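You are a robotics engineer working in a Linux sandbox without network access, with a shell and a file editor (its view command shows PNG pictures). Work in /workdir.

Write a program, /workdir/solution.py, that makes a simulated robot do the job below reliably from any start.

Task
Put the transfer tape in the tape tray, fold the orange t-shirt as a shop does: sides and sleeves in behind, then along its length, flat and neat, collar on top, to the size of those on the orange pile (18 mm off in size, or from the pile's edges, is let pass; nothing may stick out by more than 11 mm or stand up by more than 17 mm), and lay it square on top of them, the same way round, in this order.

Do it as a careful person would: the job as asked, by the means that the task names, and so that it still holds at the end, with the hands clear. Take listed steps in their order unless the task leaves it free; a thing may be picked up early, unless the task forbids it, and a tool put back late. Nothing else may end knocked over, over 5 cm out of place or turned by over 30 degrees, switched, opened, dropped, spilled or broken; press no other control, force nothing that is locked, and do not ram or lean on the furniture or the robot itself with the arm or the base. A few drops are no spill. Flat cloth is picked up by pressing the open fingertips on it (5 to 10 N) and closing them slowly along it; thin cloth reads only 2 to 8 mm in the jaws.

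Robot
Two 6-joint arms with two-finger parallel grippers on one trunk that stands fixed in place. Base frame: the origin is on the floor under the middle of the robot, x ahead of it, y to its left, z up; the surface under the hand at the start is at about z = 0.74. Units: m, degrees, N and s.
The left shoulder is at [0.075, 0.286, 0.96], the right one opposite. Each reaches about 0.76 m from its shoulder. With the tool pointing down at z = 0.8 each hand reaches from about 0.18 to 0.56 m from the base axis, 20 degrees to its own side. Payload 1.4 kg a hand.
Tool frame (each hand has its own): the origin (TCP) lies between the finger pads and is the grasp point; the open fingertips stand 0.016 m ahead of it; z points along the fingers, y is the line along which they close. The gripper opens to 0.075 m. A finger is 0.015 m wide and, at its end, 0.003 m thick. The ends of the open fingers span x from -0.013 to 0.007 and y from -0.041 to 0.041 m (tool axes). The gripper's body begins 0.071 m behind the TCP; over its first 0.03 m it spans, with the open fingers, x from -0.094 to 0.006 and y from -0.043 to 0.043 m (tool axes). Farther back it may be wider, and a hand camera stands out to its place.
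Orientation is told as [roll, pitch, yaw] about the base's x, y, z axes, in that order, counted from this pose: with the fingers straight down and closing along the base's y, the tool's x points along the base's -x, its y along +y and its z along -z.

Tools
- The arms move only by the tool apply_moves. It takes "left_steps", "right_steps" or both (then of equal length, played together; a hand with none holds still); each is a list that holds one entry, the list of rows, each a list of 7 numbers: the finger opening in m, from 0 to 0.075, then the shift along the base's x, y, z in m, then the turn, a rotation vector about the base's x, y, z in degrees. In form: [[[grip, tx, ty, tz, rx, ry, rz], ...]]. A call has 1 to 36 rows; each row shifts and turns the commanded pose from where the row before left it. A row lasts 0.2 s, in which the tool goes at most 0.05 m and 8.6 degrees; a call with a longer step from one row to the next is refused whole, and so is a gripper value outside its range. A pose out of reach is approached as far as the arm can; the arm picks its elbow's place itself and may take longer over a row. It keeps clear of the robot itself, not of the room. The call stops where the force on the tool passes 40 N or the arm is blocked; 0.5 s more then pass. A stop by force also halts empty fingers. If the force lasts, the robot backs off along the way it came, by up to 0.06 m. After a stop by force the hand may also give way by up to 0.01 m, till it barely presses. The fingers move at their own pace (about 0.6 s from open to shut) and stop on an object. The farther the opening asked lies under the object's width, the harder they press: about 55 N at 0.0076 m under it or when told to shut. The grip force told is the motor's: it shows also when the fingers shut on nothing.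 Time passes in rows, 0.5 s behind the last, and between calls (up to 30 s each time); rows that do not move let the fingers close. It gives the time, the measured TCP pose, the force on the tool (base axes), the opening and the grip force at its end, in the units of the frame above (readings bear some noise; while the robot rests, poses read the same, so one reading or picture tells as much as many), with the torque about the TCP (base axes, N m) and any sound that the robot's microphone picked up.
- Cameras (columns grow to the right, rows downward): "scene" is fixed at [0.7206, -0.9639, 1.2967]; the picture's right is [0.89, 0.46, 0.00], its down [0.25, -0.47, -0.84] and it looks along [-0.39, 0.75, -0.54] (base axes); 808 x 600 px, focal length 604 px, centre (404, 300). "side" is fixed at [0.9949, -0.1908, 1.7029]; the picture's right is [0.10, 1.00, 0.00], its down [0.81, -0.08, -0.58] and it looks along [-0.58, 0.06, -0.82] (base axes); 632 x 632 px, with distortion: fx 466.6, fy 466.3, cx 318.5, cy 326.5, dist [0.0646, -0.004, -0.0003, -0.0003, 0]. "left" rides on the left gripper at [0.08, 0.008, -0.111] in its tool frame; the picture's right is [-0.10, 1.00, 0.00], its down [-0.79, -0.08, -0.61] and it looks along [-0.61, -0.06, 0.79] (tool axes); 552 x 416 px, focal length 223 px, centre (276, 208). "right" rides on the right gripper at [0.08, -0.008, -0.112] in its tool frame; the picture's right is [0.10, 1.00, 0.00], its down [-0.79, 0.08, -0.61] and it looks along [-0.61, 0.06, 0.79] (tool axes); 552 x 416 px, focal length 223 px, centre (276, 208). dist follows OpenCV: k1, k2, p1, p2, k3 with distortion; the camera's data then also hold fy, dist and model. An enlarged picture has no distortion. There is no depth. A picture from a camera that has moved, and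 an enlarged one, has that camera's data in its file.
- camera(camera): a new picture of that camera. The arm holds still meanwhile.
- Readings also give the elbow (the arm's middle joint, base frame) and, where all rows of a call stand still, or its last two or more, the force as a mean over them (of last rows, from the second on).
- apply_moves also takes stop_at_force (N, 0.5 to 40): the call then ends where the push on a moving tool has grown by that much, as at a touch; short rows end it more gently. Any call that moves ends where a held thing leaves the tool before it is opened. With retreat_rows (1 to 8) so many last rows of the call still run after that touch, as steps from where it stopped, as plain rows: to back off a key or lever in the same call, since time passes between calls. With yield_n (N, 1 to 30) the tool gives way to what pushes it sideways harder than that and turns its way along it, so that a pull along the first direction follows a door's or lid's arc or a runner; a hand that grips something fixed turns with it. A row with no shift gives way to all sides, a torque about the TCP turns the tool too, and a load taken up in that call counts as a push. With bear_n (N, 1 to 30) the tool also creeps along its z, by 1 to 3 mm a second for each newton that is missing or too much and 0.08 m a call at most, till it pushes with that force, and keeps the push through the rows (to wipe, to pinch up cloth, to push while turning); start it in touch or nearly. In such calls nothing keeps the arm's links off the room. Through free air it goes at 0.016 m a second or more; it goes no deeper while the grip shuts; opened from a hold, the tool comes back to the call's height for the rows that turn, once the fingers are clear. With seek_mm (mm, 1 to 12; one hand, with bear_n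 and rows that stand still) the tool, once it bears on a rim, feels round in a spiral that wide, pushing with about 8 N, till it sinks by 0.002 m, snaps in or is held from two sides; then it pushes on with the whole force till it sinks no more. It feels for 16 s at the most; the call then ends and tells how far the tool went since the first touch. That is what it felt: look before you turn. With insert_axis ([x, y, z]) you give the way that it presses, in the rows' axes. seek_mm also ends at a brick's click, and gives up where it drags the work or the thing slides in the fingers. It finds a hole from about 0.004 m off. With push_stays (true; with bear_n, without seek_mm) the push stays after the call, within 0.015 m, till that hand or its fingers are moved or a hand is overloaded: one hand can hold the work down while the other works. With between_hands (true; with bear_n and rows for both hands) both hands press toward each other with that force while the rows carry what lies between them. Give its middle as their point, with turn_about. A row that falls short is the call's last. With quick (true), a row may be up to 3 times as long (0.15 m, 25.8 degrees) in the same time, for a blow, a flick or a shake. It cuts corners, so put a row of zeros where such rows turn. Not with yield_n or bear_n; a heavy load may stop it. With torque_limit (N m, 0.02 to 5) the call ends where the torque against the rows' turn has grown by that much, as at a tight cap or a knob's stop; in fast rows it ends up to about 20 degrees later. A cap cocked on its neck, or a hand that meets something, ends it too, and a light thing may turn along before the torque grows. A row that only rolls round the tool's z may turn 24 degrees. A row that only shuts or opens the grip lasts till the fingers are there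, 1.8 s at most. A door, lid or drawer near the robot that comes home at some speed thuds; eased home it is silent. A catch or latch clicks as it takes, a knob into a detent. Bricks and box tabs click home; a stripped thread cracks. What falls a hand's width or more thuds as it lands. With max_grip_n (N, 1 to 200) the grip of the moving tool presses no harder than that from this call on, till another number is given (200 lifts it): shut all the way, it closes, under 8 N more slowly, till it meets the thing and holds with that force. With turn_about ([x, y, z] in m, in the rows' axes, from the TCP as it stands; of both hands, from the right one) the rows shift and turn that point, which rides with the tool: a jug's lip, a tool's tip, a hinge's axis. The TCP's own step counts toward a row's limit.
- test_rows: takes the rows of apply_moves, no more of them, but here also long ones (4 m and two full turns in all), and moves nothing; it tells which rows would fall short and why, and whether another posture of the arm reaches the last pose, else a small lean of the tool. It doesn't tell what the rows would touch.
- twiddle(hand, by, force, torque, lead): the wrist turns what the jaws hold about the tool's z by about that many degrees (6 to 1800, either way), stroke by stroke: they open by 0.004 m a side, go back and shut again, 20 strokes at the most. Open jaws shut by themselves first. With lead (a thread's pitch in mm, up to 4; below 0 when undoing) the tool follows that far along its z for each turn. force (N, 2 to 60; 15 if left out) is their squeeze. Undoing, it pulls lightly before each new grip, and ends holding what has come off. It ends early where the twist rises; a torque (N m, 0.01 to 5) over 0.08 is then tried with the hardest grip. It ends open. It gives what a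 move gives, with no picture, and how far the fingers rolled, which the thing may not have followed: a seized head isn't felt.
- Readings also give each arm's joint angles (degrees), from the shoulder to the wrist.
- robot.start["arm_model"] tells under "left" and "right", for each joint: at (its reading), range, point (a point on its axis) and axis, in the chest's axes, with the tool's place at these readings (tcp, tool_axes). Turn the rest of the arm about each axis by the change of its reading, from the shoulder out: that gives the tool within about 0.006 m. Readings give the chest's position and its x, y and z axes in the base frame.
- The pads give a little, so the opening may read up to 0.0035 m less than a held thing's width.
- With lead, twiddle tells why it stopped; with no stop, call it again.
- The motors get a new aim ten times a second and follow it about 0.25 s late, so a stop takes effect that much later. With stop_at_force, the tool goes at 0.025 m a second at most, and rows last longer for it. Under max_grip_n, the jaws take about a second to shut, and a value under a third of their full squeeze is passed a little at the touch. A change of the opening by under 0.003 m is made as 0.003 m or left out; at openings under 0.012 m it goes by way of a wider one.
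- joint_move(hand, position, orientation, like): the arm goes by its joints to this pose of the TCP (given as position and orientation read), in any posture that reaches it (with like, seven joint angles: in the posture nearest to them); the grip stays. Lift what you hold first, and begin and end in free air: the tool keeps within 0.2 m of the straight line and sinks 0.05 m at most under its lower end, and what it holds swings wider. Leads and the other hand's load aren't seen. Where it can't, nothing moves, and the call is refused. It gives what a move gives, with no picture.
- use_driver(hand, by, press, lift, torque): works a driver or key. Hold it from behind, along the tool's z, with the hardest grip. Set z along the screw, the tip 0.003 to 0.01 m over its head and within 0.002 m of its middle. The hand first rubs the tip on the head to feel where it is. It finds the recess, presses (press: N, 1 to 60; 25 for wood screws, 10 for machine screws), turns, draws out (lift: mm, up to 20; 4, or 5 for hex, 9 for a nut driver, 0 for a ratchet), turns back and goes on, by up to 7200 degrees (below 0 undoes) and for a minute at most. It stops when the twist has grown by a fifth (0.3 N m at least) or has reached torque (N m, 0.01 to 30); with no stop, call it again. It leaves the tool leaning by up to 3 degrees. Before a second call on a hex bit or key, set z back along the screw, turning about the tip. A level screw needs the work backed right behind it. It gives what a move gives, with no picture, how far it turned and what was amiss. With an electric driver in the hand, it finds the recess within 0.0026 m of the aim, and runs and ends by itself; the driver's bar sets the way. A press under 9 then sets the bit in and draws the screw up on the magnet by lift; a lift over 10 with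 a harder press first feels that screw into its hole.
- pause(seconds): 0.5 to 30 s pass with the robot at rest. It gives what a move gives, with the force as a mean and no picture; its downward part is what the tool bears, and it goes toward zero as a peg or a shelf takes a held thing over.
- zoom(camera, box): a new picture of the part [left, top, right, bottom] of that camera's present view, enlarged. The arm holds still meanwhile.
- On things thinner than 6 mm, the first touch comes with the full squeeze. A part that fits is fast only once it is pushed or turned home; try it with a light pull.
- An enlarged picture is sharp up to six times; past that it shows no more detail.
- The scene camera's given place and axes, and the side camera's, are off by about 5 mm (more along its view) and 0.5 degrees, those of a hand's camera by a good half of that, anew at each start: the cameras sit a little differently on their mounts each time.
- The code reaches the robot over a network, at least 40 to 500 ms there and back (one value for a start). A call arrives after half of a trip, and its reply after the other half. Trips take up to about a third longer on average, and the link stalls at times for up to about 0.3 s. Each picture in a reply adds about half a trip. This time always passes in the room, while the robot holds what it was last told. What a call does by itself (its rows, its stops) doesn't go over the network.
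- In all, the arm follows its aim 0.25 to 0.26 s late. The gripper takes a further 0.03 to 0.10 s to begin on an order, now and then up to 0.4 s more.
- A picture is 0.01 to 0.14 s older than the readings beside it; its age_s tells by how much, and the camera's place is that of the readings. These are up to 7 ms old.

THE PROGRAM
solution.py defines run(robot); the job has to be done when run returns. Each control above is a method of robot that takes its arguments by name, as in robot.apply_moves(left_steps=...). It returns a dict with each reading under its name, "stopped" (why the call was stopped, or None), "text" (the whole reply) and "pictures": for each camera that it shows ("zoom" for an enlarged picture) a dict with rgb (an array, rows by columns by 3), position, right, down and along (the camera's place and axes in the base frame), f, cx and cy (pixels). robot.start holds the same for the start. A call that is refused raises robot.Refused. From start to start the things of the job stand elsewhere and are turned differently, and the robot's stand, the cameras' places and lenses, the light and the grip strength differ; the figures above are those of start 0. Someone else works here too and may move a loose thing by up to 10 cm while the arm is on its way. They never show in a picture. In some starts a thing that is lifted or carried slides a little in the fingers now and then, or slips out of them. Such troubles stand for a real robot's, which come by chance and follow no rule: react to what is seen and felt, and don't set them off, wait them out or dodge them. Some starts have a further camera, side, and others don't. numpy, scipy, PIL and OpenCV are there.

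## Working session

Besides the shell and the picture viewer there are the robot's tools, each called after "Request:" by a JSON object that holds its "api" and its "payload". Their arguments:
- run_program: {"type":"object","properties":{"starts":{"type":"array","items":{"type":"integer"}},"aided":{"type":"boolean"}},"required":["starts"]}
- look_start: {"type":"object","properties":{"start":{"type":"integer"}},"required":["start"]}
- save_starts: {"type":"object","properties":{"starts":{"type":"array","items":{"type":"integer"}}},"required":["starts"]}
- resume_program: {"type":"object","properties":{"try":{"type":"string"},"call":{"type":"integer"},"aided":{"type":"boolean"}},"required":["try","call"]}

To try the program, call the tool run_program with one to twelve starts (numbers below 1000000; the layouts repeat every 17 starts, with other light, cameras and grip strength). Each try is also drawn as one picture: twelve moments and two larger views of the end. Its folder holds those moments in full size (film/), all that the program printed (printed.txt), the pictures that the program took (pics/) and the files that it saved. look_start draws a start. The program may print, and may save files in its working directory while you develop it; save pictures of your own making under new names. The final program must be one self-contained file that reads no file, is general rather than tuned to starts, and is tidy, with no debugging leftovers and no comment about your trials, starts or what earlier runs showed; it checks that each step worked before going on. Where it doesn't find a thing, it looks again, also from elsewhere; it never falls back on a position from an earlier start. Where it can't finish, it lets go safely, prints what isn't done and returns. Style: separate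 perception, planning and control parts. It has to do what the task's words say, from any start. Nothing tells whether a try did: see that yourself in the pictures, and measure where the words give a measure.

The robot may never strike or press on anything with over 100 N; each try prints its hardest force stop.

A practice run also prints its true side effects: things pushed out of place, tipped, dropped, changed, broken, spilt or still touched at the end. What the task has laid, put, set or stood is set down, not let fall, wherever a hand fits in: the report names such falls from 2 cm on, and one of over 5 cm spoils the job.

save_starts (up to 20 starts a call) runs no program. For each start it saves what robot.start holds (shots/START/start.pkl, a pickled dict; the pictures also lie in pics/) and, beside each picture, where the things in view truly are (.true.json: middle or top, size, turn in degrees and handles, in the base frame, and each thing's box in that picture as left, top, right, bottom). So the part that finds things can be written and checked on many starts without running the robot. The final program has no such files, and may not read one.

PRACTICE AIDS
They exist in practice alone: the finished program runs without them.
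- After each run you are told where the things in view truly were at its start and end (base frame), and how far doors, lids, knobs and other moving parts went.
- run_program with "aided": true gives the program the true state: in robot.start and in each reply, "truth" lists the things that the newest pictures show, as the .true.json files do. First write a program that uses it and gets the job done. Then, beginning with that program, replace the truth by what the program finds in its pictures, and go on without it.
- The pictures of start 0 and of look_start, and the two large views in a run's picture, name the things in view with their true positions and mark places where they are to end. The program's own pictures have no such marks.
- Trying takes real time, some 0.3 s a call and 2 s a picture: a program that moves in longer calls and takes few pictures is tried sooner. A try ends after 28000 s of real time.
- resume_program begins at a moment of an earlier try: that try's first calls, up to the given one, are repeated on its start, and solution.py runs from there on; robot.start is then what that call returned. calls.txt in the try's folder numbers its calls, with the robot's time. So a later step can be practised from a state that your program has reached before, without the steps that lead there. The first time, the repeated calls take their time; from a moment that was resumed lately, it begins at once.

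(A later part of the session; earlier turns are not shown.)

```bash
cd /workdir/src; cat c_see.py
```

```text
# ---------------------------------------------------------------- perception

CELL = 0.004
MAP_CORNER = np.array([0.08, -0.84])
MAP_SHAPE = (172, 400)
MAP_POINTS = MAP_CORNER + CELL * np.indices(MAP_SHAPE).transpose(1, 2, 0)
FINGER_END = np.array([0.0075, 0.0015, 0.016])
FINGER_HULL = np.array([[0.007, -0.003, 0.021], [0.007, 0.006, 0.021], [0.007, 0.023, -0.04], [0.007, 0.023, -0.071],
                        [0.007, -0.003, -0.071], [-0.016, -0.003, 0.016], [-0.05, -0.003, -0.06]])
BODY_HULL = np.array(list(product((-0.094, 0.008), (-0.05, 0.05), (-0.06, -0.11))))

Outline = namedtuple('Outline', 'points normals')
Line = namedtuple('Line', 'point normal')
Cloth = namedtuple('Cloth', 'frame shape marks')


def sample(image, pixels, outside=0.):
    pixels = pixels.astype(np.float32) - 0.5
    return cv2.remap(image, pixels[..., 0], pixels[..., 1], cv2.INTER_LINEAR,
                     borderMode=cv2.BORDER_CONSTANT, borderValue=outside)


def blobs(mask, least):
    contours = cv2.findContours(mask.astype(np.uint8), cv2.RETR_EXTERNAL, cv2.CHAIN_APPROX_NONE)[0]
    return [contour[:, 0] for contour in contours if cv2.contourArea(contour) >= least]


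def opened(mask, size):
    return cv2.morphologyEx(mask.astype(np.uint8), cv2.MORPH_OPEN, np.ones((size, size))) > 0


class View:
    """One picture of a hand camera, sorted by colour, with the pose that the hand read."""

    def __init__(self, picture, arm, reading, gap):
        self.arm, self.reading, self.gap = arm, reading, gap
        self.chain = arm.chain(reading)
        self.focal, self.centre = picture['f'], np.array([picture['cx'], picture['cy']])
        self.given_place = np.array(picture['position'], float)
        self.given_axes = Rotation.from_matrix(
            np.c_[picture['right'], picture['down'], picture['along']]).as_matrix()
        smooth = cv2.GaussianBlur(picture['rgb'].astype(np.float32), (0, 0), 0.7)
        red, self.green, blue = (np.ascontiguousarray(smooth[..., i]) for i in range(3))
        white, free = np.percentile(red, 90), ~self.gripper(red.shape)
        # Where a bright picture clips the red, the hue of green and blue stands in for it.
        self.red = np.maximum(red, (red > 240) * (3.3 * self.green - 2.7 * blue))
        self.redness = np.where(free, (self.red - self.green) / (self.red + self.green + 8), np.nan)
        yellowness = (self.green - blue) / (self.green + blue + 8)
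        self.orange = opened((self.redness > 0.22) & (self.red > 0.28 * white), 3)
        self.pale = (np.abs(self.redness) < 0.13) & (np.abs(yellowness) < 0.2) & (self.green > 0.42 * white)
        self.dark = smooth.max(-1) < 0.36 * white
        self.azure = (blue - red) / (blue + red + 20) > 0.13
        self.edge, self.edge_normals = self.cloth_edge()

    def hand_pixels(self, points, errors):
        """Where points that are given in the tool frame show."""
        return self.pixels(self.reading[0] + (points - FINGERTIP) @ self.reading[1].T, self.mounted(errors))

    def gripper(self, size):
        """The part of the picture that the hand itself covers."""
        mask, finger = np.zeros(size, np.uint8), FINGER_HULL + [0, self.gap / 2, 0]
        for part in (finger, finger * [1, -1, 1], BODY_HULL):
            cv2.fillPoly(mask, [cv2.convexHull(self.hand_pixels(part, self.arm.errors).astype(np.int32))], 1)
        return mask > 0

    def mounted(self, errors):
        """The camera's place and axes on the hand as it was read."""
        return self.given_place + self.given_axes @ errors[12:15] / 1000, self.given_axes @ turn(errors[15:18])

    def camera(self, errors=None):
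        errors = self.arm.errors if errors is None else errors
        place, axes = self.mounted(errors)
        rotation, shift = displacement(self.chain, errors)
        return rotation @ place + shift, rotation @ axes

    def ground(self, pixels, z, errors=None):
        """Where the pixels' rays come down to the height z."""
        place, axes = self.camera(errors)
        rays = np.c_[(pixels - self.centre) / self.focal, np.ones(len(pixels))] @ axes.T
        return place + rays * ((z - place[2]) / np.minimum(rays[:, 2], -0.05))[:, None]

    def pixels(self, points, camera=None):
        place, axes = camera or self.camera()
        seen = (points - place) @ axes
        return np.where(seen[..., 2:] > 0.02,
                        self.centre + self.focal * seen[..., :2] / np.maximum(seen[..., 2:], 0.02), -99.)

    def shows(self, image, points):
        """What a mask or channel of the picture holds at a grid of points."""
        return sample(image.astype(np.float32), self.pixels(points))

    def cloth_edge(self):
        """Subpixel points where orange cloth borders on something pale, with outward normals."""
        pixels = np.vstack(blobs(self.orange, 200) + [np.full((1, 2), -9)])[::2, None] + 0.5
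        soft = cv2.GaussianBlur(self.orange.astype(np.float32), (0, 0), 2)
        slopes = [sample(cv2.Sobel(soft, cv2.CV_32F, *order), pixels) for order in ((1, 0), (0, 1))]
        normals = -unit(np.dstack(slopes))
        probes = pixels + np.linspace(-3, 4, 15)[:, None] * normals
        redness, green = sample(self.redness, probes, np.nan), sample(self.green, probes)
        step = redness[:, 0] - redness[:, -1]
        good = (step > 0.15) & (green[:, -1] > 0.78 * green[:, 0]) & np.isfinite(redness).all(1)
        share = np.clip((redness[good] - redness[good, -1:]) / step[good, None], 0, 1).mean(1)
        return pixels[good, 0] + (7.5 * share - 3)[:, None] * normals[good, 0], normals[good, 0]

    def outline(self, z, errors=None):
        """The cloth's edge at the height z, and the distance that one pixel across it spans."""
        points = self.ground(self.edge, z, errors)
        tangents = self.ground(self.edge + self.edge_normals[:, ::-1] * [1, -1], z, errors) - points
        outward = self.ground(self.edge + self.edge_normals, z, errors) - points
        normals = unit(np.cross(tangents, UP))
        spans = dot(normals, outward)
        return Outline(points, normals * np.sign(spans)[:, None]), np.abs(spans)


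def finger_end_pixels(view, errors):
    return view.hand_pixels((FINGER_END + [0, view.gap / 2, 0]) * [[1, -1, 1], [1, 1, 1]], errors)


def find_finger_ends(views):
    """Where one hand's fingertips show: they alone are dark in all of its pictures."""
    brightest = np.max([view.red for view in views], 0)
    steps = np.arange(-18, 18, 0.25)
    ends = []
    for expected in finger_end_pixels(views[0], USUAL_ERRORS):
        window = sample(brightest, expected + np.dstack(np.meshgrid(steps, steps)))
        labels = cv2.connectedComponents(opened(window < np.percentile(window, [3, 80]).mean(), 5).astype(np.uint8))[1]
        rows, columns = np.nonzero(labels == labels[-1, window[-1].argmin()])
        ends.append(expected + [steps[columns[rows < rows.min() + 8]].mean(), steps[rows.min()]])
    return np.array(ends)


def calibrate(views, shirt):
    """Fits both arms' errors and the flat shirt's place to the pictures; gives the place and misfit."""
    size = len(ERROR_SPREAD)
    arms = {hand: views[hand][0].arm for hand in HANDS}
    ends = {hand: find_finger_ends(views[hand]) for hand in HANDS}
    homes = {hand: arm.base + [0.29, 0, -0.12] for hand, arm in arms.items()}
    home_chains = {hand: arm.chain((homes[hand], tool(0))) for hand, arm in arms.items()}

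    def unpack(x):
        errors = {hand: USUAL_ERRORS + x[i * size:(i + 1) * size] * ERROR_SPREAD for i, hand in enumerate(HANDS)}
        return errors, Frame(shirt.at(*x[-3:-1] / 100), shirt.heading + x[-1])

    def matches(x, reach):
        errors, frame = unpack(x)
        for hand in HANDS:
            for view in views[hand]:
                outline, spans = view.outline(CLOTH, errors[hand])
                local = frame.local(outline.points)
                distances, normals = nearest_side(local, SHIRT)
                good = (np.abs(distances) < reach) & (dot(normals @ frame.axes, outline.normals) > 0.85)
                good &= spans < 0.006
                if good.sum() > 10:
                    yield (hand, view, view.edge[good], normals[good],
                           dot(local, normals)[good] - distances[good], spans[good])

    def misfits(x, pairs):
        errors, frame = unpack(x)
        return [(dot(frame.local(view.ground(edge, CLOTH, errors[hand])), normals) - offsets) / spans
                for hand, view, edge, normals, offsets, spans in pairs]

    def costs(x, pairs, scale):
        errors, edges = unpack(x)[0], np.concatenate(misfits(x, pairs))
        parts = [np.sign(edges) * scale * np.sqrt(np.log1p((edges / scale) ** 2)) / 4, x[:-3]]
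        for hand in HANDS:
            rotation, shift = displacement(home_chains[hand], errors[hand])
            parts.append((rotation @ homes[hand] + shift - homes[hand]) / 0.002)
            parts.append((finger_end_pixels(views[hand][0], errors[hand]) - ends[hand]).ravel() / 0.7)
        return np.concatenate(parts)

    x = np.zeros(2 * size + 3)
    for reach in (0.08, 0.05, 0.03, 0.018, 0.01, 0.007, 0.007):
        pairs = list(matches(x, reach))
        if any(sum(pair[0] == hand for pair in pairs) < 4 for hand in HANDS):
            raise Trouble('too little of the flat shirt is in view')
        x = least_squares(costs, x, args=(pairs, 250 * reach), method='lm', x_scale=1., ftol=1e-3, max_nfev=400).x
    errors, frame = unpack(x)
    for hand in HANDS:
        arms[hand].errors = errors[hand]
    return frame, [np.sqrt(np.mean(misfit ** 2)) for misfit in misfits(x, pairs)]


def map_at(z):
    return np.dstack([MAP_POINTS, np.full(MAP_SHAPE, z)])


def cloth_map(views, z, pile=None):
    """The table's map with 1 where cloth shows, -1 where the table does and 0 where neither."""
    votes = 0
    for view in views:
        near = length(MAP_POINTS - view.camera()[0][:2]) < 1.8 * (view.camera()[0][2] - z)
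        votes = votes + near * (view.shows(view.orange, map_at(z)) - view.shows(view.pale, map_at(z)))
    if pile:
        votes[outside(map_at(z), pile) < 0.015] = 0
    return np.clip(votes, -1, 1).astype(np.float32)


def match_shape(votes, shape, headings):
    """Where a polygon fits the cloth's map best: its frame, and the share of it that agrees."""
    middle = (shape.min(0) + shape.max(0)) / 2
    half = int(length(shape - middle).max() / CELL) + 8
    padded = np.pad(votes, half)
    best = (-np.inf, None)
    for heading in headings:
        corners = Frame([0, 0], heading).world(shape - middle)[:, 1::-1] / CELL + half
        inside = cv2.fillPoly(np.zeros((2 * half + 1,) * 2, np.float32), [np.round(8 * corners).astype(np.int32)],
                              1, shift=3)
        stencil = 2 * inside - cv2.dilate(inside, np.ones((13, 13)))
        scores = cv2.matchTemplate(padded, stencil, cv2.TM_CCORR) / np.abs(stencil).sum()
        if scores.max() > best[0]:
            centre = Frame(MAP_POINTS[np.unravel_index(scores.argmax(), scores.shape)], heading)
            best = (scores.max(), Frame(centre.at(*-middle), heading))
    return best[::-1]


def outline_of(views, z, pile=None):
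    """The cloth's edge from all views, without the coarsely seen parts and the pile's edge."""
    points, normals = [], []
    for view in views:
        outline, spans = view.outline(z)
        good = spans < 0.0035
        if pile:
            good &= (outside(view.ground(view.edge, (TABLE + pile.top) / 2), pile) > 0.025) | (
                dot(unit(outline.points - pile.frame.origin), outline.normals) < 0)
        points.append(outline.points[good])
        normals.append(outline.normals[good])
    return Outline(np.vstack(points), np.vstack(normals))


def fit_side(outline, frame, start, end, reach=0.03):
    """The straight piece of the outline near a counterclockwise side, both in the frame's terms."""
    start, end = np.asarray(start, float), np.asarray(end, float)
    along, middle, half = unit(end - start), (start + end) / 2, length(end - start) / 2
    normal = along[::-1] * [1, -1]
    local = frame.local(outline.points) - middle
    s, offsets = local @ along, local @ normal
    near = (np.abs(s) < half) & (np.abs(offsets) < reach) & (outline.normals @ frame.axes.T @ normal > 0.8)
    if near.sum() < 8 or np.ptp(s[near]) < 0.6 * half:
        raise Trouble('an edge of the cloth is not where it should be')
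    s, offsets = s[near], offsets[near]
    slope, offset = least_squares(lambda x: x[0] * s + x[1] - offsets, [0, np.median(offsets)],
                                  loss='cauchy', f_scale=0.002).x
    return Line(middle + offset * normal, unit(normal - slope * along))


def crossing(first, second):
    return np.linalg.solve([first.normal, second.normal],
                           [first.normal @ first.point, second.normal @ second.point])


def fit_shape(outline, frame, shape):
    """Refines a polygon's frame so that it lies on the outline."""
    for reach in (0.03, 0.02, 0.012, 0.012):
        local = frame.local(outline.points)
        distances, normals = nearest_side(local, shape)
        good = (np.abs(distances) < reach) & (dot(normals @ frame.axes, outline.normals) > 0.85)
        if good.sum() < 30:
            raise Trouble('too little of the cloth is in view')
        slopes = np.c_[normals, dot(normals, local[:, ::-1] * [-1, 1])][good]
        u, v, angle = np.linalg.lstsq(slopes, distances[good], rcond=None)[0]
        frame = Frame(frame.at(u, v), frame.heading + np.degrees(angle))
    return frame


def find_tape(views):
    """The middle of the blue roll, from the view that shows it largest."""
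    found = []
    for view in views:
        for blob in blobs(cv2.dilate(opened(view.azure, 2).astype(np.uint8), np.ones((3, 3))), 60):
            if (blob.min(0) < 2).any() or (blob.max(0) > 2 * view.centre - 3).any():
                continue
            hull = view.ground(cv2.convexHull(blob)[:, 0] + 0.5, TABLE + ROLL_HEIGHT / 2)
            centre, sides, _ = cv2.minAreaRect(hull[:, :2].astype(np.float32))
            if 0.1 < centre[0] < 0.75 and abs(centre[1]) < 0.8 and min(sides) > 0.02 and 0.045 < max(sides) < 0.085:
                found.append((cv2.contourArea(blob), at_height(centre, TABLE)))
    return max(found, key=lambda item: item[0])[1] if found else None


def find_tray(views):
    """The dark tray that stands free on the table."""
    found = []
    for view in views:
        dark, pale = (view.shows(mask, map_at(TABLE + TRAY_HEIGHT / 2)) > 0.5 for mask in (view.dark, view.pale))
        for blob in blobs(opened(dark, 3), 0.007 / CELL ** 2):
            hull = cv2.convexHull(blob)
            inside = cv2.fillPoly(np.zeros(MAP_SHAPE, np.uint8), [hull], 1)
            ring = cv2.dilate(inside, np.ones((15, 15))) > cv2.dilate(inside, np.ones((7, 7)))
            corners = MAP_CORNER + CELL * cv2.boxPoints(cv2.minAreaRect(hull))[:, ::-1]
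            short, long = sorted([corners[1] - corners[0], corners[2] - corners[1]], key=length)
            filled = cv2.contourArea(blob) * CELL ** 2 / (length(short) * length(long))
            if pale[ring].mean() > 0.6 and filled > 0.8 and 0.1 < length(short) < 0.14 and 0.115 < length(long) < 0.16:
                found.append((length(corners.mean(0) - view.camera()[0][:2]),
                              Box(Frame(corners.mean(0), heading_of(long)), length(long), length(short),
                                  TABLE + TRAY_HEIGHT)))
    return min(found, key=lambda item: item[0])[1] if found else None


def tray_is_under(view, tray):
    """Whether no table shows within the tray's rim, in a picture taken over it."""
    edge = tray.frame.world(rim(rectangle(-1, 1, -1, 1) * [tray.length / 2 - 0.016, tray.width / 2 - 0.016]))
    return view.shows(view.pale, edge[None] + TRAY_HEIGHT / 2 * UP).mean() < 0.15


def find_other_cloth(views, shirt):
    """The middle of the largest orange thing beside the flat shirt."""
    votes = cloth_map(views, TABLE + 0.03)
    votes[nearest_side(shirt.local(map_at(CLOTH).reshape(-1, 3)), SHIRT)[0].reshape(MAP_SHAPE) < 0.035] = 0
    found = blobs(opened(votes > 0.5, 5), 0.012 / CELL ** 2)
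    if found:
        return at_height(MAP_CORNER + CELL * np.array(cv2.minAreaRect(max(found, key=cv2.contourArea))[0])[::-1], TABLE)
    return None


def find_hub(views, near, heights):
    """The dark hub of the printed gear, at the height where the views agree on it best."""
    sightings = []
    for view in views:
        islands = []
        contours, nesting = cv2.findContours(view.pale.astype(np.uint8), cv2.RETR_CCOMP, cv2.CHAIN_APPROX_NONE)
        for contour, links in zip(contours, nesting[0]):
            if links[3] >= 0 and cv2.contourArea(contour) > 40:
                centre, sides, _ = cv2.minAreaRect(view.ground(contour[:, 0] + 0.5, np.mean(heights))[:, :2].astype(np.float32))
                pixel = view.pixels(at_height(centre, np.mean(heights))[None])
                if 0.02 < min(sides) and max(sides) < 0.05 and sample(view.red, pixel[None]) < 0.6 * np.median(view.red[view.orange]):
                    islands.append((length(centre - near[:2]), pixel))
        if islands and min(islands)[0] < 0.12:
            sightings.append((view, min(islands)[1]))
    if len(sightings) < min(2, len(heights)):
        raise Trouble('the print is not to be seen')
    places = np.array([[view.ground(pixel, z)[0] for view, pixel in sightings] for z in heights])
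    return places[places.std(1).sum(1).argmin()].mean(0)


def silhouette(views, inner, z):
    """The outline of the piece of cloth round a point, as all views leave it at the height z."""
    steps = np.arange(-0.3, 0.3, 0.001)
    grid = at_height(inner, z) + np.dstack([*np.meshgrid(steps, steps), np.zeros((len(steps),) * 2)])

    def piece(mask):
        return next((blob for blob in blobs(mask, 10000)
                     if cv2.pointPolygonTest(cv2.convexHull(blob), (len(steps) // 2,) * 2, False) > 0), None)

    cloth = bare = np.zeros(grid.shape[:2], bool)
    for view in views:
        place = view.camera()[0]
        orange, within = view.shows(view.orange, grid) > 0.5, np.zeros(cloth.shape, np.uint8)
        blob = piece(orange)
        if blob is not None and cv2.contourArea(blob) > 0.75 * cv2.contourArea(cv2.convexHull(blob)):
            within = cv2.erode(cv2.fillPoly(within, [cv2.convexHull(blob)], 1), np.ones((13, 13)))
        steep = length((grid - place) * FLAT) < 1.3 * (place[2] - z)
        pale = view.shows(view.pale, grid) > 0.5
        cloth, bare = cloth | orange | (pale & (within > 0)), bare | (steep & pale & (within == 0))
    blob = piece(opened(cloth & ~bare, 7))
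    if blob is None:
        raise Trouble('the cloth is not where it should be')
    columns, rows = blob.T
    points = grid[rows, columns]
    normals = unit(np.cross(UP, np.roll(points, -4, 0) - np.roll(points, 4, 0)))
    sure = cv2.dilate(bare.astype(np.uint8), np.ones((9, 9)))[rows, columns] > 0
    return Outline(points[sure], normals[sure])


def edge_before(outline, frame, v):
    """How far along a frame the cloth begins at a distance v across it."""
    local = frame.local(outline.points)
    near = (np.abs(local[:, 1] - v) < 0.005) & (outline.normals @ frame.along < -0.3)
    if near.sum() < 3:
        raise Trouble('an edge of the cloth is not in view')
    return np.percentile(local[near, 0], 70)


def box_round(outline, collar, top):
    """The box round a folded shirt whose collar lies roughly in the given heading."""
    hull = outline.points[cv2.convexHull(outline.points[:, :2].astype(np.float32), returnPoints=False)[:, 0]]
    centre, _, angle = cv2.minAreaRect(hull[:, :2].astype(np.float32))
    heading = min(angle + np.arange(4) * 90, key=lambda heading: abs(wrap(heading - collar)))
    steps = np.linspace(-0.07, 0.07, 9)
    for _ in range(3):
        frame = Frame(centre, wrap(heading))
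        edge = rim(frame.local(hull), 40)
        edge = edge[edge[:, 0].argsort()]
        sides = [np.interp(steps, *edge[edge[:, 1] * sign > 0.05].T) for sign in (1, -1)]
        heading += np.degrees(np.polyfit(steps, np.mean(sides, 0), 1)[0])
    low, high = frame.local(hull).min(0), frame.local(hull).max(0)
    frame = Frame(frame.at(*(low + high) / 2), frame.heading)
    box = Box(frame, *(high - low), top, frame.local(hull))
    if not (0.17 < box.width < 0.27 and 0.19 < box.length < 0.29):
        raise Trouble('the cloth has not the size of a folded shirt')
    return box


def find_pile(views, near):
    """The top shirt of the pile, whose collar lies on the far side from the print, and the print's hub."""
    hub = find_hub(views, near, TABLE + np.arange(0.015, 0.08, 0.001))
    outline = silhouette(views, hub, hub[2] - 0.003)
    centre = cv2.minAreaRect(outline.points[:, :2].astype(np.float32))[0]
    return box_round(outline, heading_of(centre - hub[:2]), hub[2]), hub


def find_packet(views, expected):
    """The folded shirt on the table."""
    return box_round(silhouette(views, expected.origin, TABLE + 0.008), expected.heading, TABLE + 0.025)


def find_on_pile(views, packet, pile):
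    """The folded shirt's frame and corners, from what it adds to the pile's outline."""
    points = silhouette(views, pile.frame.origin, pile.top + 0.006).points
    directions = np.array([toward(heading) for heading in range(0, 360, 5)]).T
    seen, bare = (points @ directions).max(0), (pile.frame.world(pile.shape) @ directions).max(0)

    def placed(x):
        return Frame(pile.frame.at(*x[:2]), pile.frame.heading + np.degrees(x[2] / CORNER_RADIUS))

    def misfits(x):
        return np.r_[np.maximum((placed(x).world(packet.shape) @ directions).max(0) + x[3], bare) - seen, 3 * x[3]]

    best = min((least_squares(misfits, guess + (0,), loss='soft_l1', f_scale=0.003, max_nfev=25)
                for guess in product((-0.015, 0.015), repeat=3)), key=lambda fit: fit.cost)
    log('   on pile misfit %.1f grown %.1f' % (1000 * np.sqrt(np.mean(best.fun ** 2)), 1000 * best.x[3]))  # DEV
    if np.sqrt(np.mean(best.fun ** 2)) > 0.012:
        raise Trouble('the shirt on the pile has lost its shape')
    frame = placed(best.x)
    outermost = frame.world(corners_of(frame.local(points)))
    in_sight = nearest_side(pile.frame.local(outermost), pile.shape)[0] > 0.004
    return frame, np.where(in_sight[:, None], outermost, frame.world(corners_of(packet.shape)))


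def lies_at(views, frame, shape, pile):
    """Whether the pictures bear out that cloth of this shape lies in the frame."""
    votes = cloth_map(views, CLOTH + 0.004)
    points, votes = map_at(CLOTH)[votes != 0], votes[votes != 0]
    beyond = nearest_side(frame.local(points), shape)[0]
    telling = (np.abs(np.abs(beyond) - 0.035) < 0.015) & (outside(points, pile) > 0.06)
    log('   lies_at', (votes * beyond > 0)[telling].sum(), telling.sum())  # DEV
    return (votes * beyond > 0)[telling].sum() <= 0.15 * telling.sum()


def measure_open_side(shirt, outline, half):
    """With one side folded in: that fold, the free corner of the hem, and the free cuff from the sleeve's tip."""
    near = fit_side(outline, shirt, (0.45, half), (0.05, half))
    side, hem, cuff, top = (fit_side(outline, shirt, start * MIRROR, end * MIRROR) for start, end in (
        (ARMPIT + [0.14, 0], HEM), (HEM, HEM * [1, 0]), (SLEEVE_TIP, CUFF_END), (SHOULDER_OUT, SLEEVE_TOP)))
    fold = Frame(shirt.at(*near.point), shirt.heading + heading_of(near.normal) - 90)
    return (Frame(fold.at(-near.point[0]), fold.heading), shirt.at(*crossing(side, hem)),
            Frame(shirt.at(*crossing(cuff, top)), shirt.heading + heading_of(cuff.normal) + 90))


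def measure_strip(shirt, outline, half):
    """With both sides in: the frame midway between the folds, the width, and the shoulders' edges by the folds."""
    left = fit_side(outline, shirt, (0.46, half), (0.04, half))
    right = fit_side(outline, shirt, (0.04, -half), (0.46, -half))
    middle = Frame(shirt.at(*(left.point + right.point) / 2), shirt.heading + heading_of(left.normal - right.normal) - 90)
    strip, width, shoulders = Frame(middle.at(-0.25), middle.heading), left.point[1] - right.point[1], {}
    for hand, side in SIDE.items():
        fold = side * width / 2
        with suppress(Trouble):
            fold = fit_side(outline, strip, *[(0.03, fold), (0.09, fold)][::-side], 0.04).point[1]
        v = fold - side * V['inset']
        shoulders[hand] = np.array([edge_before(outline, strip, v), v])
    log('   taper %.1f' % wrap(heading_of(left.normal) - heading_of(-right.normal)))  # DEV
    return strip, width, shoulders


def find_hem(outline, strip, width):
    """The middle of the hem, after the strip was lifted by its shoulders."""
    hem = fit_side(outline, strip, (0.22, -0.08), (0.22, 0.08), 0.08)
    end = hem.point[0]
    right = fit_side(outline, strip, (end - 0.08, -width / 2), (end - 0.005, -width / 2), 0.04)
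    corner = Frame(strip.at(*crossing(hem, right)), strip.heading + heading_of(hem.normal))
    return Frame(corner.at(0, width / 2), corner.heading)
```

```bash
cd /workdir/src; cat d_plan.py
```

```text
# ---------------------------------------------------------------- planning

MOUNTING_PLATE = (np.array([0, 0, 0.875]), np.array([0.18, 0.44, 0.015]))
FAR_EDGE = 0.735
LINE_OF_SIGHT = unit(np.array([-0.3, 0, 1]))
HANDOVER = np.array([0.42, 0, CLOTH])
CARRY_HEIGHT = 0.04
SHIRT_MIDDLE = 0.23
HALF_LENGTH = 0.243
# Dragged by a corner, a folded shirt follows like a trailer this long, and lags by this angle up the pile.
TRAILER, TRAILER_LAG = 0.2, 4
FRICTION_RADIUS = 0.095
# How each corner of the folded shirt is pinched: in from its end, in from its side, the tool's yaw, and the risk.
CORNER_GRIPS = ((0.005, 0.017, -90, 1), (0.002, 0.017, -90, 3), (0.002, 0.017, -90, 3), (0.03, 0.002, 0, 1))
# After a miss, a pinch is set this much farther in from the cloth's edge.
DEEPER = 0.003


def raised(pose, height):
    return pose[0] + height * UP, pose[1]


def step_of(paths, index):
    return {hand: path[index] for hand, path in paths.items()}


def frames_between(start, pivot, place, heading, count=10):
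    """The frames of cloth that is turned about a point of its axis while this moves to a place."""
    return [Frame(Frame(start.at(pivot) + share * (2 - share) * (place - start.at(pivot)), angle).at(-pivot), angle)
            for share in np.linspace(0, 1, count) for angle in [start.heading + share * wrap(heading - start.heading)]]


class Planner:
    """Finds poses and paths within the arms' range and clear of the robot, the pile and the tray."""

    def __init__(self, arms):
        self.arms = arms
        self.pile = self.tray = None

    def boxes(self):
        return [box for box in (self.pile, self.tray) if box]

    def faults(self, tips, axes):
        """For each step of a path, how far it leaves the arms' range or comes too near to something."""
        found, balls = [], {}
        for hand in tips:
            beyond, balls[hand] = self.arms[hand].posture(tips[hand], axes[hand])
            x, z = balls[hand][..., 0], balls[hand][..., 2]
            plate = length(np.maximum(np.abs(balls[hand] - MOUNTING_PLATE[0]) - MOUNTING_PLATE[1], 0))
            column = length(np.maximum(np.abs(balls[hand] - self.arms[hand].base) - 0.04 * UP, 0))
            room = np.min([z - TABLE] + [np.hypot(np.maximum(outside(balls[hand], box), 0), np.maximum(z - box.top, 0))
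                                         for box in self.boxes()], 0)
            found += [beyond, 500 * (BALL_RADII + 0.016 - plate), 500 * (BALL_RADII + 0.07 - column)[:, :10],
                      500 * (BALL_RADII + 0.008 - room)[:, 1:], 500 * (BALL_RADII + x - FAR_EDGE)]
        if len(tips) == 2:
            gaps = length(balls['left'][:, :, None] - balls['right'][:, None]) - BALL_RADII[:, None] - BALL_RADII
            found.append(500 * (0.028 - gaps.min(2)))
        return np.maximum(np.hstack(found), 0)

    def worst_faults(self, hand, tips, axes):
        return self.faults({hand: tips}, {hand: axes}).max(1)

    def eased(self, paths, level=(), fixed=()):
        """Leans and turns the tools as little as it takes to make the fingertips' paths possible.

        At the steps in `level` both fingertips of a hand stay equally high; those in `fixed` stay as they are.
        """
        hands = list(paths)
        count = len(paths[hands[0]])
        tips = {hand: np.array([tip for tip, _ in paths[hand]]) for hand in hands}
        wanted = {hand: np.array([axes for _, axes in paths[hand]]) for hand in hands}
        levelled, free = np.zeros((count, 1)), np.ones((count, 1))
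        levelled[list(level)], free[list(fixed)] = 40, 0

        def turned(changes):
            return {hand: turn(change * FLAT) @ turn(change * UP) @ wanted[hand]
                    for hand, change in zip(hands, np.hsplit(changes * free, len(hands)))}

        def costs(x):
            changes = x.reshape(count, -1)
            axes = turned(changes)
            return np.hstack([levelled * np.array([axes[hand][:, 2, 1] for hand in hands]).T,
                              changes * np.tile([1, 1, 2.5], len(hands)) / 30,
                              np.diff(changes * free, axis=0, prepend=(changes * free)[:1]) / 15,
                              self.faults(tips, axes)]).ravel()

        x = np.zeros(count * 3 * len(hands))
        if self.faults(tips, wanted).max() > 0:
            block = np.ones((len(costs(x)) // count, 3 * len(hands)))
            x = least_squares(costs, x, jac_sparsity=kron(diags([1., 1.], [0, -1], (count, count)), block),
                              x_scale=10., ftol=1e-4, max_nfev=150).x
        axes = turned(x.reshape(count, -1))
        self.last = (self.faults(tips, axes).max(), np.abs(x.reshape(count, -1)).max(0).round())  # DEV
        return {hand: list(zip(tips[hand], axes[hand])) for hand in hands}

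    def swing(self, starts, goals, clearance, count=7):
        """Ways through free air round the arms' bases, with a clearance over what lies beneath them."""
        def polar(base, tip, axes):
            azimuth = heading_of(tip - base)
            lean = unit(np.cross(axes[:, 2], UP)) * np.degrees(np.arccos(np.clip(-axes[2, 2], -1, 1)))
            twist = wrap(heading_of(-(turn(-lean) @ axes)[:, 0]) - azimuth)
            return np.r_[length((tip - base) * FLAT), azimuth, max(tip[2], TABLE + clearance), twist, lean]

        paths = {}
        for hand, goal in goals.items():
            base, paths[hand] = self.arms[hand].base, [starts[hand]]
            for reach, azimuth, z, twist, *lean in np.linspace(polar(base, *starts[hand]), polar(base, *goal), count):
                tip = base + reach * toward(azimuth)
                z = max([z] + [box.top + clearance for box in self.boxes() if outside(tip, box) < 0.06])
                paths[hand].append((at_height(tip, z), turn(lean) @ tool(azimuth + twist)))
            paths[hand].append(goal)
        return {hand: path[1:] for hand, path in self.eased(paths, fixed=[0, -1]).items()}

    def rest_pose(self, hand):
        return at_height(self.arms[hand].base + [0.28, 0.06 * SIDE[hand], 0], 0.9), tool(-50 * SIDE[hand])

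    def view_pose(self, hand, target, distance, twist=0., slant=(0., 0.), divide=None, floor=0.83):
        """A pose from which the camera sees the target, on the hand's own side of y = divide.

        The twist of the tool and the slant of the look (outward, inward to the other arm) are wishes,
        counted from the arm's line and mirrored for the right hand.
        """
        arm, side = self.arms[hand], SIDE[hand]
        azimuth = heading_of(target - arm.base)
        out, left = toward(azimuth), toward(azimuth + 90)
        twists, outward, leftward, scales = np.array(list(product(
            range(-105, 106, 15), range(-21, 57, 7), range(-30, 31, 10), (1, 0.85, 0.7)))).T
        axes = turn(leftward[:, None] * out - outward[:, None] * left) @ turn(twists[:, None] * UP) @ tool(azimuth)
        sight = axes @ LINE_OF_SIGHT
        tips = target - distance * scales[:, None] * sight - axes @ CAMERA
        wished = turn(-side * slant[1] * out - slant[0] * left) @ -UP
        cost = (np.abs(twists - side * twist) / 60 + 4 * length(sight - wished) + 4 * (1 - scales)
                + 5 * self.worst_faults(hand, tips, axes) + 500 * np.maximum(floor - tips[:, 2], 0))
        if divide is not None:
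            over = side * (divide - arm.posture(tips, axes)[1][..., 1]) + BALL_RADII + 0.015
            cost += 500 * np.maximum(over.max(1), 0)
        return tips[cost.argmin()], axes[cost.argmin()]

    def roll_grips(self, hand, places):
        """Poses that hold the roll at the places, all with the least lean that reaches them, or None."""
        twists, options = np.arange(-100, 101, 10), []
        for lean in range(0, 57, 4):
            poses, total = [], lean / 20
            for place in places:
                yaws = heading_of(place - self.arms[hand].base) + twists
                axes = np.array([tool(yaw, lean, yaw) for yaw in yaws])
                tips = place + (0.009 + lean / 20000) * UP + 0.008 * axes[..., 2] * FLAT
                fingers = tips + np.array([-0.045, 0.045])[:, None, None] * axes[..., 1]
                cost = np.abs(twists) / 90 + 500 * np.maximum(0.012 - outside(fingers, self.pile).min(0), 0)
                cost += sum(5 * self.worst_faults(hand, tips + rise * UP, axes) for rise in (0, CARRY_HEIGHT))
                poses.append((tips[cost.argmin()], axes[cost.argmin()]))
                total += cost.min()
            options.append((total, poses))
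        total, poses = min(options, key=lambda option: option[0])
        return poses if total < 12 else None

    def crowding(self, frames, outline):
        """How much cloth that passes through the frames would rub on the pile or the tray, or leave the table."""
        points = np.array([frame.world(rim(outline)) for frame in frames])
        room = np.min([outside(points, box) for box in self.boxes()] + [FAR_EDGE - points[..., 0]], 0).min(1)
        return (np.maximum(0.03 - room, 0) ** 2).sum() / 0.01 ** 2

    def slide(self, frames, contacts):
        """Paths of fingertips that bear on the cloth at (u, v, yaw), and draw it taut, while it passes through the frames."""
        middle, paths = np.mean(list(contacts.values()), 0)[:2], {}
        for hand, (*spot, yaw) in contacts.items():
            paths[hand] = [(frame.at(*spot + 0.006 * min(1, step / 3) * unit(spot - middle)), tool(frame.heading + yaw))
                           for step, frame in enumerate(frames)]
        return self.eased(paths, level=range(len(frames)))

    def spin(self, shirt):
        """Turns the flat shirt to lie across the robot's front, collar to the right."""
        options = [frames_between(shirt.frame, SHIRT_MIDDLE, np.array([0.4, y, CLOTH]), 95)
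                   for y in np.arange(-0.14, 0.15, 0.01)]
        frames = min(options, key=lambda frames: self.crowding(frames + 3 * frames[-1:], SHIRT)
                     + 20 * abs(frames[-1].at(SHIRT_MIDDLE)[1]))
        return self.slide(frames, {'left': (0.36, 0.125, -35), 'right': (0.075, -0.15, -65)}), frames[-1]

    def flip(self, shirt, fold):
        """Lifts the shirt by the line of its far fold and lays it face down, that fold next to the robot."""
        laid = Frame([0.195 + fold, shirt.at(SHIRT_MIDDLE)[1] - SHIRT_MIDDLE], 90)
        paths = {}
        for hand, u in (('left', 0.45), ('right', 0.05)):
            start, end = shirt.at(u, -fold - 0.003), laid.at(u + 0.004 * SIDE[hand], fold)
            top = np.array([0.62, end[1], CLOTH + 0.385])
            tips = [start + share * (top - start) * [share, share, 1] for share in (0, 0.08, 0.3, 0.55, 0.8, 1)]
            tips += [end + 0.01 * UP + share * (top - end - 0.01 * UP) for share in (0.85, 0.65, 0.45, 0.27, 0.12, 0)]
            yaws = np.interp(range(12), [0, 5], [shirt.heading - 90, 0]) - 90 * SIDE[hand]
            leans = np.interp(range(12), [7, 11], [0, 25])
            paths[hand] = [(tip, tool(yaw, lean, 180)) for tip, yaw, lean in zip(tips, yaws, leans)]
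        return self.eased(paths, level=[0]), laid

    def fold_over(self, fold, grips):
        """Arches from points, gripped at a yaw that changes on the way, over a line at a distance from the fold."""
        paths = {}
        for hand, (start, width, first, last, lean, height) in grips.items():
            radius = -fold.local(start)[1] - width - 0.015
            paths[hand] = [(start + radius * (1 - np.cos(angle)) * fold.across
                            + (0.55 * radius * np.sin(angle) + height * min(1, angle)) * UP,
                            tool(fold.heading + np.interp(angle, [0.4, 2.6], [first, last]),
                                 lean * angle / np.pi, fold.heading + 90))
                           for angle in np.radians([0, 25, 60, 90, 120, 150, 180])]
        return self.eased(paths, level=[0])

    def side_fold(self, fold, hem_corner, cuff, width, deeper):
        """Folds the second side in by the hem's corner and the sleeve's tip; a little narrower at the sleeve."""
        tip = cuff.at(0.02 + deeper, 0.014 + deeper)
        yaw = min(range(0, -36, -5), key=lambda yaw: -yaw / 5 + self.worst_faults(
            'right', tip[None], tool(fold.heading + yaw, 15, fold.heading + yaw)[None])[0])
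        log('   sleeve yaw', yaw)  # DEV
        return self.fold_over(fold, {
            'left': (hem_corner + (0.015 + deeper) * (fold.across - fold.along), width, -180, -180, 0, 0.018),
            'right': (tip, width - V['taper'], yaw, yaw / 2, 15, V['sleeve'] or 0.018)})

    def strip_slide(self, strip):
        """Turns the strip to where both hands can fold it along its length."""
        options = []
        for heading, y in product(range(36, 61, 4), np.arange(-0.26, 0.05, 0.015)):
            fold = Frame([0.25, y], heading)
            frames = frames_between(strip.frame, 0.35, fold.at(0.41), heading)
            options.append((self.crowding(frames + 3 * [frames[-1], fold], strip.shape)
                            + (abs(y + 0.17) / 0.05) ** 2 + (abs(heading - 42) / 10) ** 2, frames))
        cost, frames = min(options, key=lambda option: option[0])
        self.cost = cost  # DEV
        return self.slide(frames, {'left': (0.4, 0, -90), 'right': (0.05, 0, -90)}), frames[-1]

    def shoulders(self, frame, grips, steps, level=()):
        """Paths of the hands that hold the shoulders, through steps of (advance, height, lean)."""
        return self.eased({hand: [(frame.at(u + advance, v - V['slack'] * SIDE[hand] * (height > 0)) + height * UP,
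                                   turn(lean * frame.across) @ tool(frame.heading - 90 - 25 * SIDE[hand]))
                                  for advance, height, lean in steps] for hand, (u, v) in grips.items()}, level)

    def collar_lift(self, strip, grips):
        """Lifts the strip by its shoulders, which draws the hem nearer."""
        return self.shoulders(strip, grips, [(0, 0, 0), (0, 0.03, 0), (-0.012, 0.12, 0), (-0.04, 0.21, 0),
                                             (-0.08, 0.265, 0)], [0])

    def collar_lay(self, hem, grips):
        """Lays the lifted shoulders on the hem (a frame at its middle), the collar flush with it."""
        return self.shoulders(hem, {hand: (-u - V['short'], v) for hand, (u, v) in grips.items()},
                              [(-0.19, 0.165, 0), (-0.13, 0.145, 7), (-0.065, 0.1, 13), (-0.015, 0.05, 20),
                               (0, V['high'] + 0.006, 20), (0, V['high'], 20)])

    def packet_slide(self, packet):
        """Brings the folded shirt to where its way onto the pile begins."""
        pile, outline = self.pile.frame, rectangle(-1, 1, -1, 1) * [packet.length / 2, packet.width / 2]
        options = [frames_between(packet.frame, 0, pile.at(0.155 - back, 0.36), pile.heading + 45)
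                   for back in np.arange(0, 0.1, 0.01)]
        frames = min(options, key=lambda frames: self.crowding(frames[-1:], outline)
                     + 100 * length(frames[-1].origin - options[0][-1].origin))
        return self.slide(frames, {'right': (0, 0, -45)}), frames[-1]

    def drag(self, packet, deeper, count=16):
        """Tows the folded shirt by the right end of its fold up onto the pile, so that it ends in line with it."""
        grip, top = corners_of(packet.shape)[0] + [0.005 + deeper, 0.016 + deeper], self.pile.top
        angle = heading_of(-grip)
        log('   trailer %.1f' % angle)  # DEV
        first, last = toward(packet.frame.heading + angle), toward(self.pile.frame.heading + angle + V['final'])
        start, end = packet.frame.at(*grip) + TRAILER * first, self.pile.frame.at(*grip + [V['early'], 0]) + TRAILER * last
        way = length(end - start)
        knots = np.array([start, start - 0.3 * way * first, end + 0.45 * way * last, end])
        t = np.linspace(0, 1, count)[:, None]
        axle = np.hstack([(1 - t) ** 3, 3 * t * (1 - t) ** 2, 3 * t ** 2 * (1 - t), t ** 3]) @ knots
        ahead = unit(np.hstack([(1 - t) ** 2, 2 * t * (1 - t), t ** 2]) @ np.diff(knots, axis=0))
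        tips = axle + TRAILER * ahead
        gone = np.r_[0, np.cumsum(length(np.diff(tips, axis=0)))]
        tips[:, 2] = np.interp(gone, [0, 0.07, gone[-1] - 0.08, gone[-1]], [CLOTH, top + V['top'], top + V['top'], top + 0.018])
        yaws = heading_of(-ahead) - angle - 90
        return self.eased({'right': [(tip, tool(yaw)) for tip, yaw in zip(tips, yaws)]}, level=[0])

    def misplacement(self, frame):
        """How a shirt in this frame lies off the pile: along, across, and turned (as the way of a corner)."""
        turned = np.radians(wrap(frame.heading - self.pile.frame.heading))
        return np.r_[self.pile.frame.local(frame.origin), CORNER_RADIUS * turned]

    def tug(self, frame, corners, misses):
        """The largest of the outward pulls at corners that together square the shirt on the pile.

        A corner is shunned where it is awkward to reach, and by the number of misses at it.
        """
        grips, ways, effects = [], [], []
        for corner, diagonal, (*inset, yaw, risk), missed in zip(corners, DIAGONALS, CORNER_GRIPS, misses):
            tip = at_height(corner - np.add(inset, DEEPER * missed) * diagonal @ frame.axes, self.pile.top + 0.012)
            leaning = np.array([tool(frame.heading + yaw, lean, frame.heading + yaw) for lean in (0, -15, 15, -25, 25)])
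            awkward = self.worst_faults('right', np.tile(tip, (5, 1)), leaning) + 0.1 * np.arange(5)
            grips.append((tip, leaning[awkward.argmin()]))
            lever = (tip - frame.origin) * FLAT
            for angle in range(-50, 51, 10):
                pull = toward(heading_of(lever) + angle)
                spin = np.cross(lever, pull) / FRICTION_RADIUS ** 2
                ways.append(pull + np.cross(spin, lever))
                effort = 0.1 * (risk + missed + awkward.min()) * length(ways[-1])
                effects.append([*self.pile.frame.axes @ pull, CORNER_RADIUS * spin[2], effort])
        amounts = nnls(np.transpose(effects), np.r_[-self.misplacement(frame), 0])[0]
        ways = (amounts[:, None] * ways).reshape(4, -1, 3).sum(1)
        best = length(ways).argmax()
        tip, axes = grips[best]
        inward = np.sign(dot(frame.origin - tip, axes[:, 1])) * axes[:, 1]
        goal = tip + ways[best]
        log('   tug at', best, self.pile.frame.local(tip), 'by', (1000 * ways @ self.pile.frame.axes.T).round().astype(int).tolist())  # DEV
        path = [tip, tip + 0.014 * UP + 0.008 * inward, goal + 0.014 * UP, goal + 0.006 * UP]
        return self.eased({'right': [(point, axes) for point in path]}, level=range(len(path))), inward, best
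```

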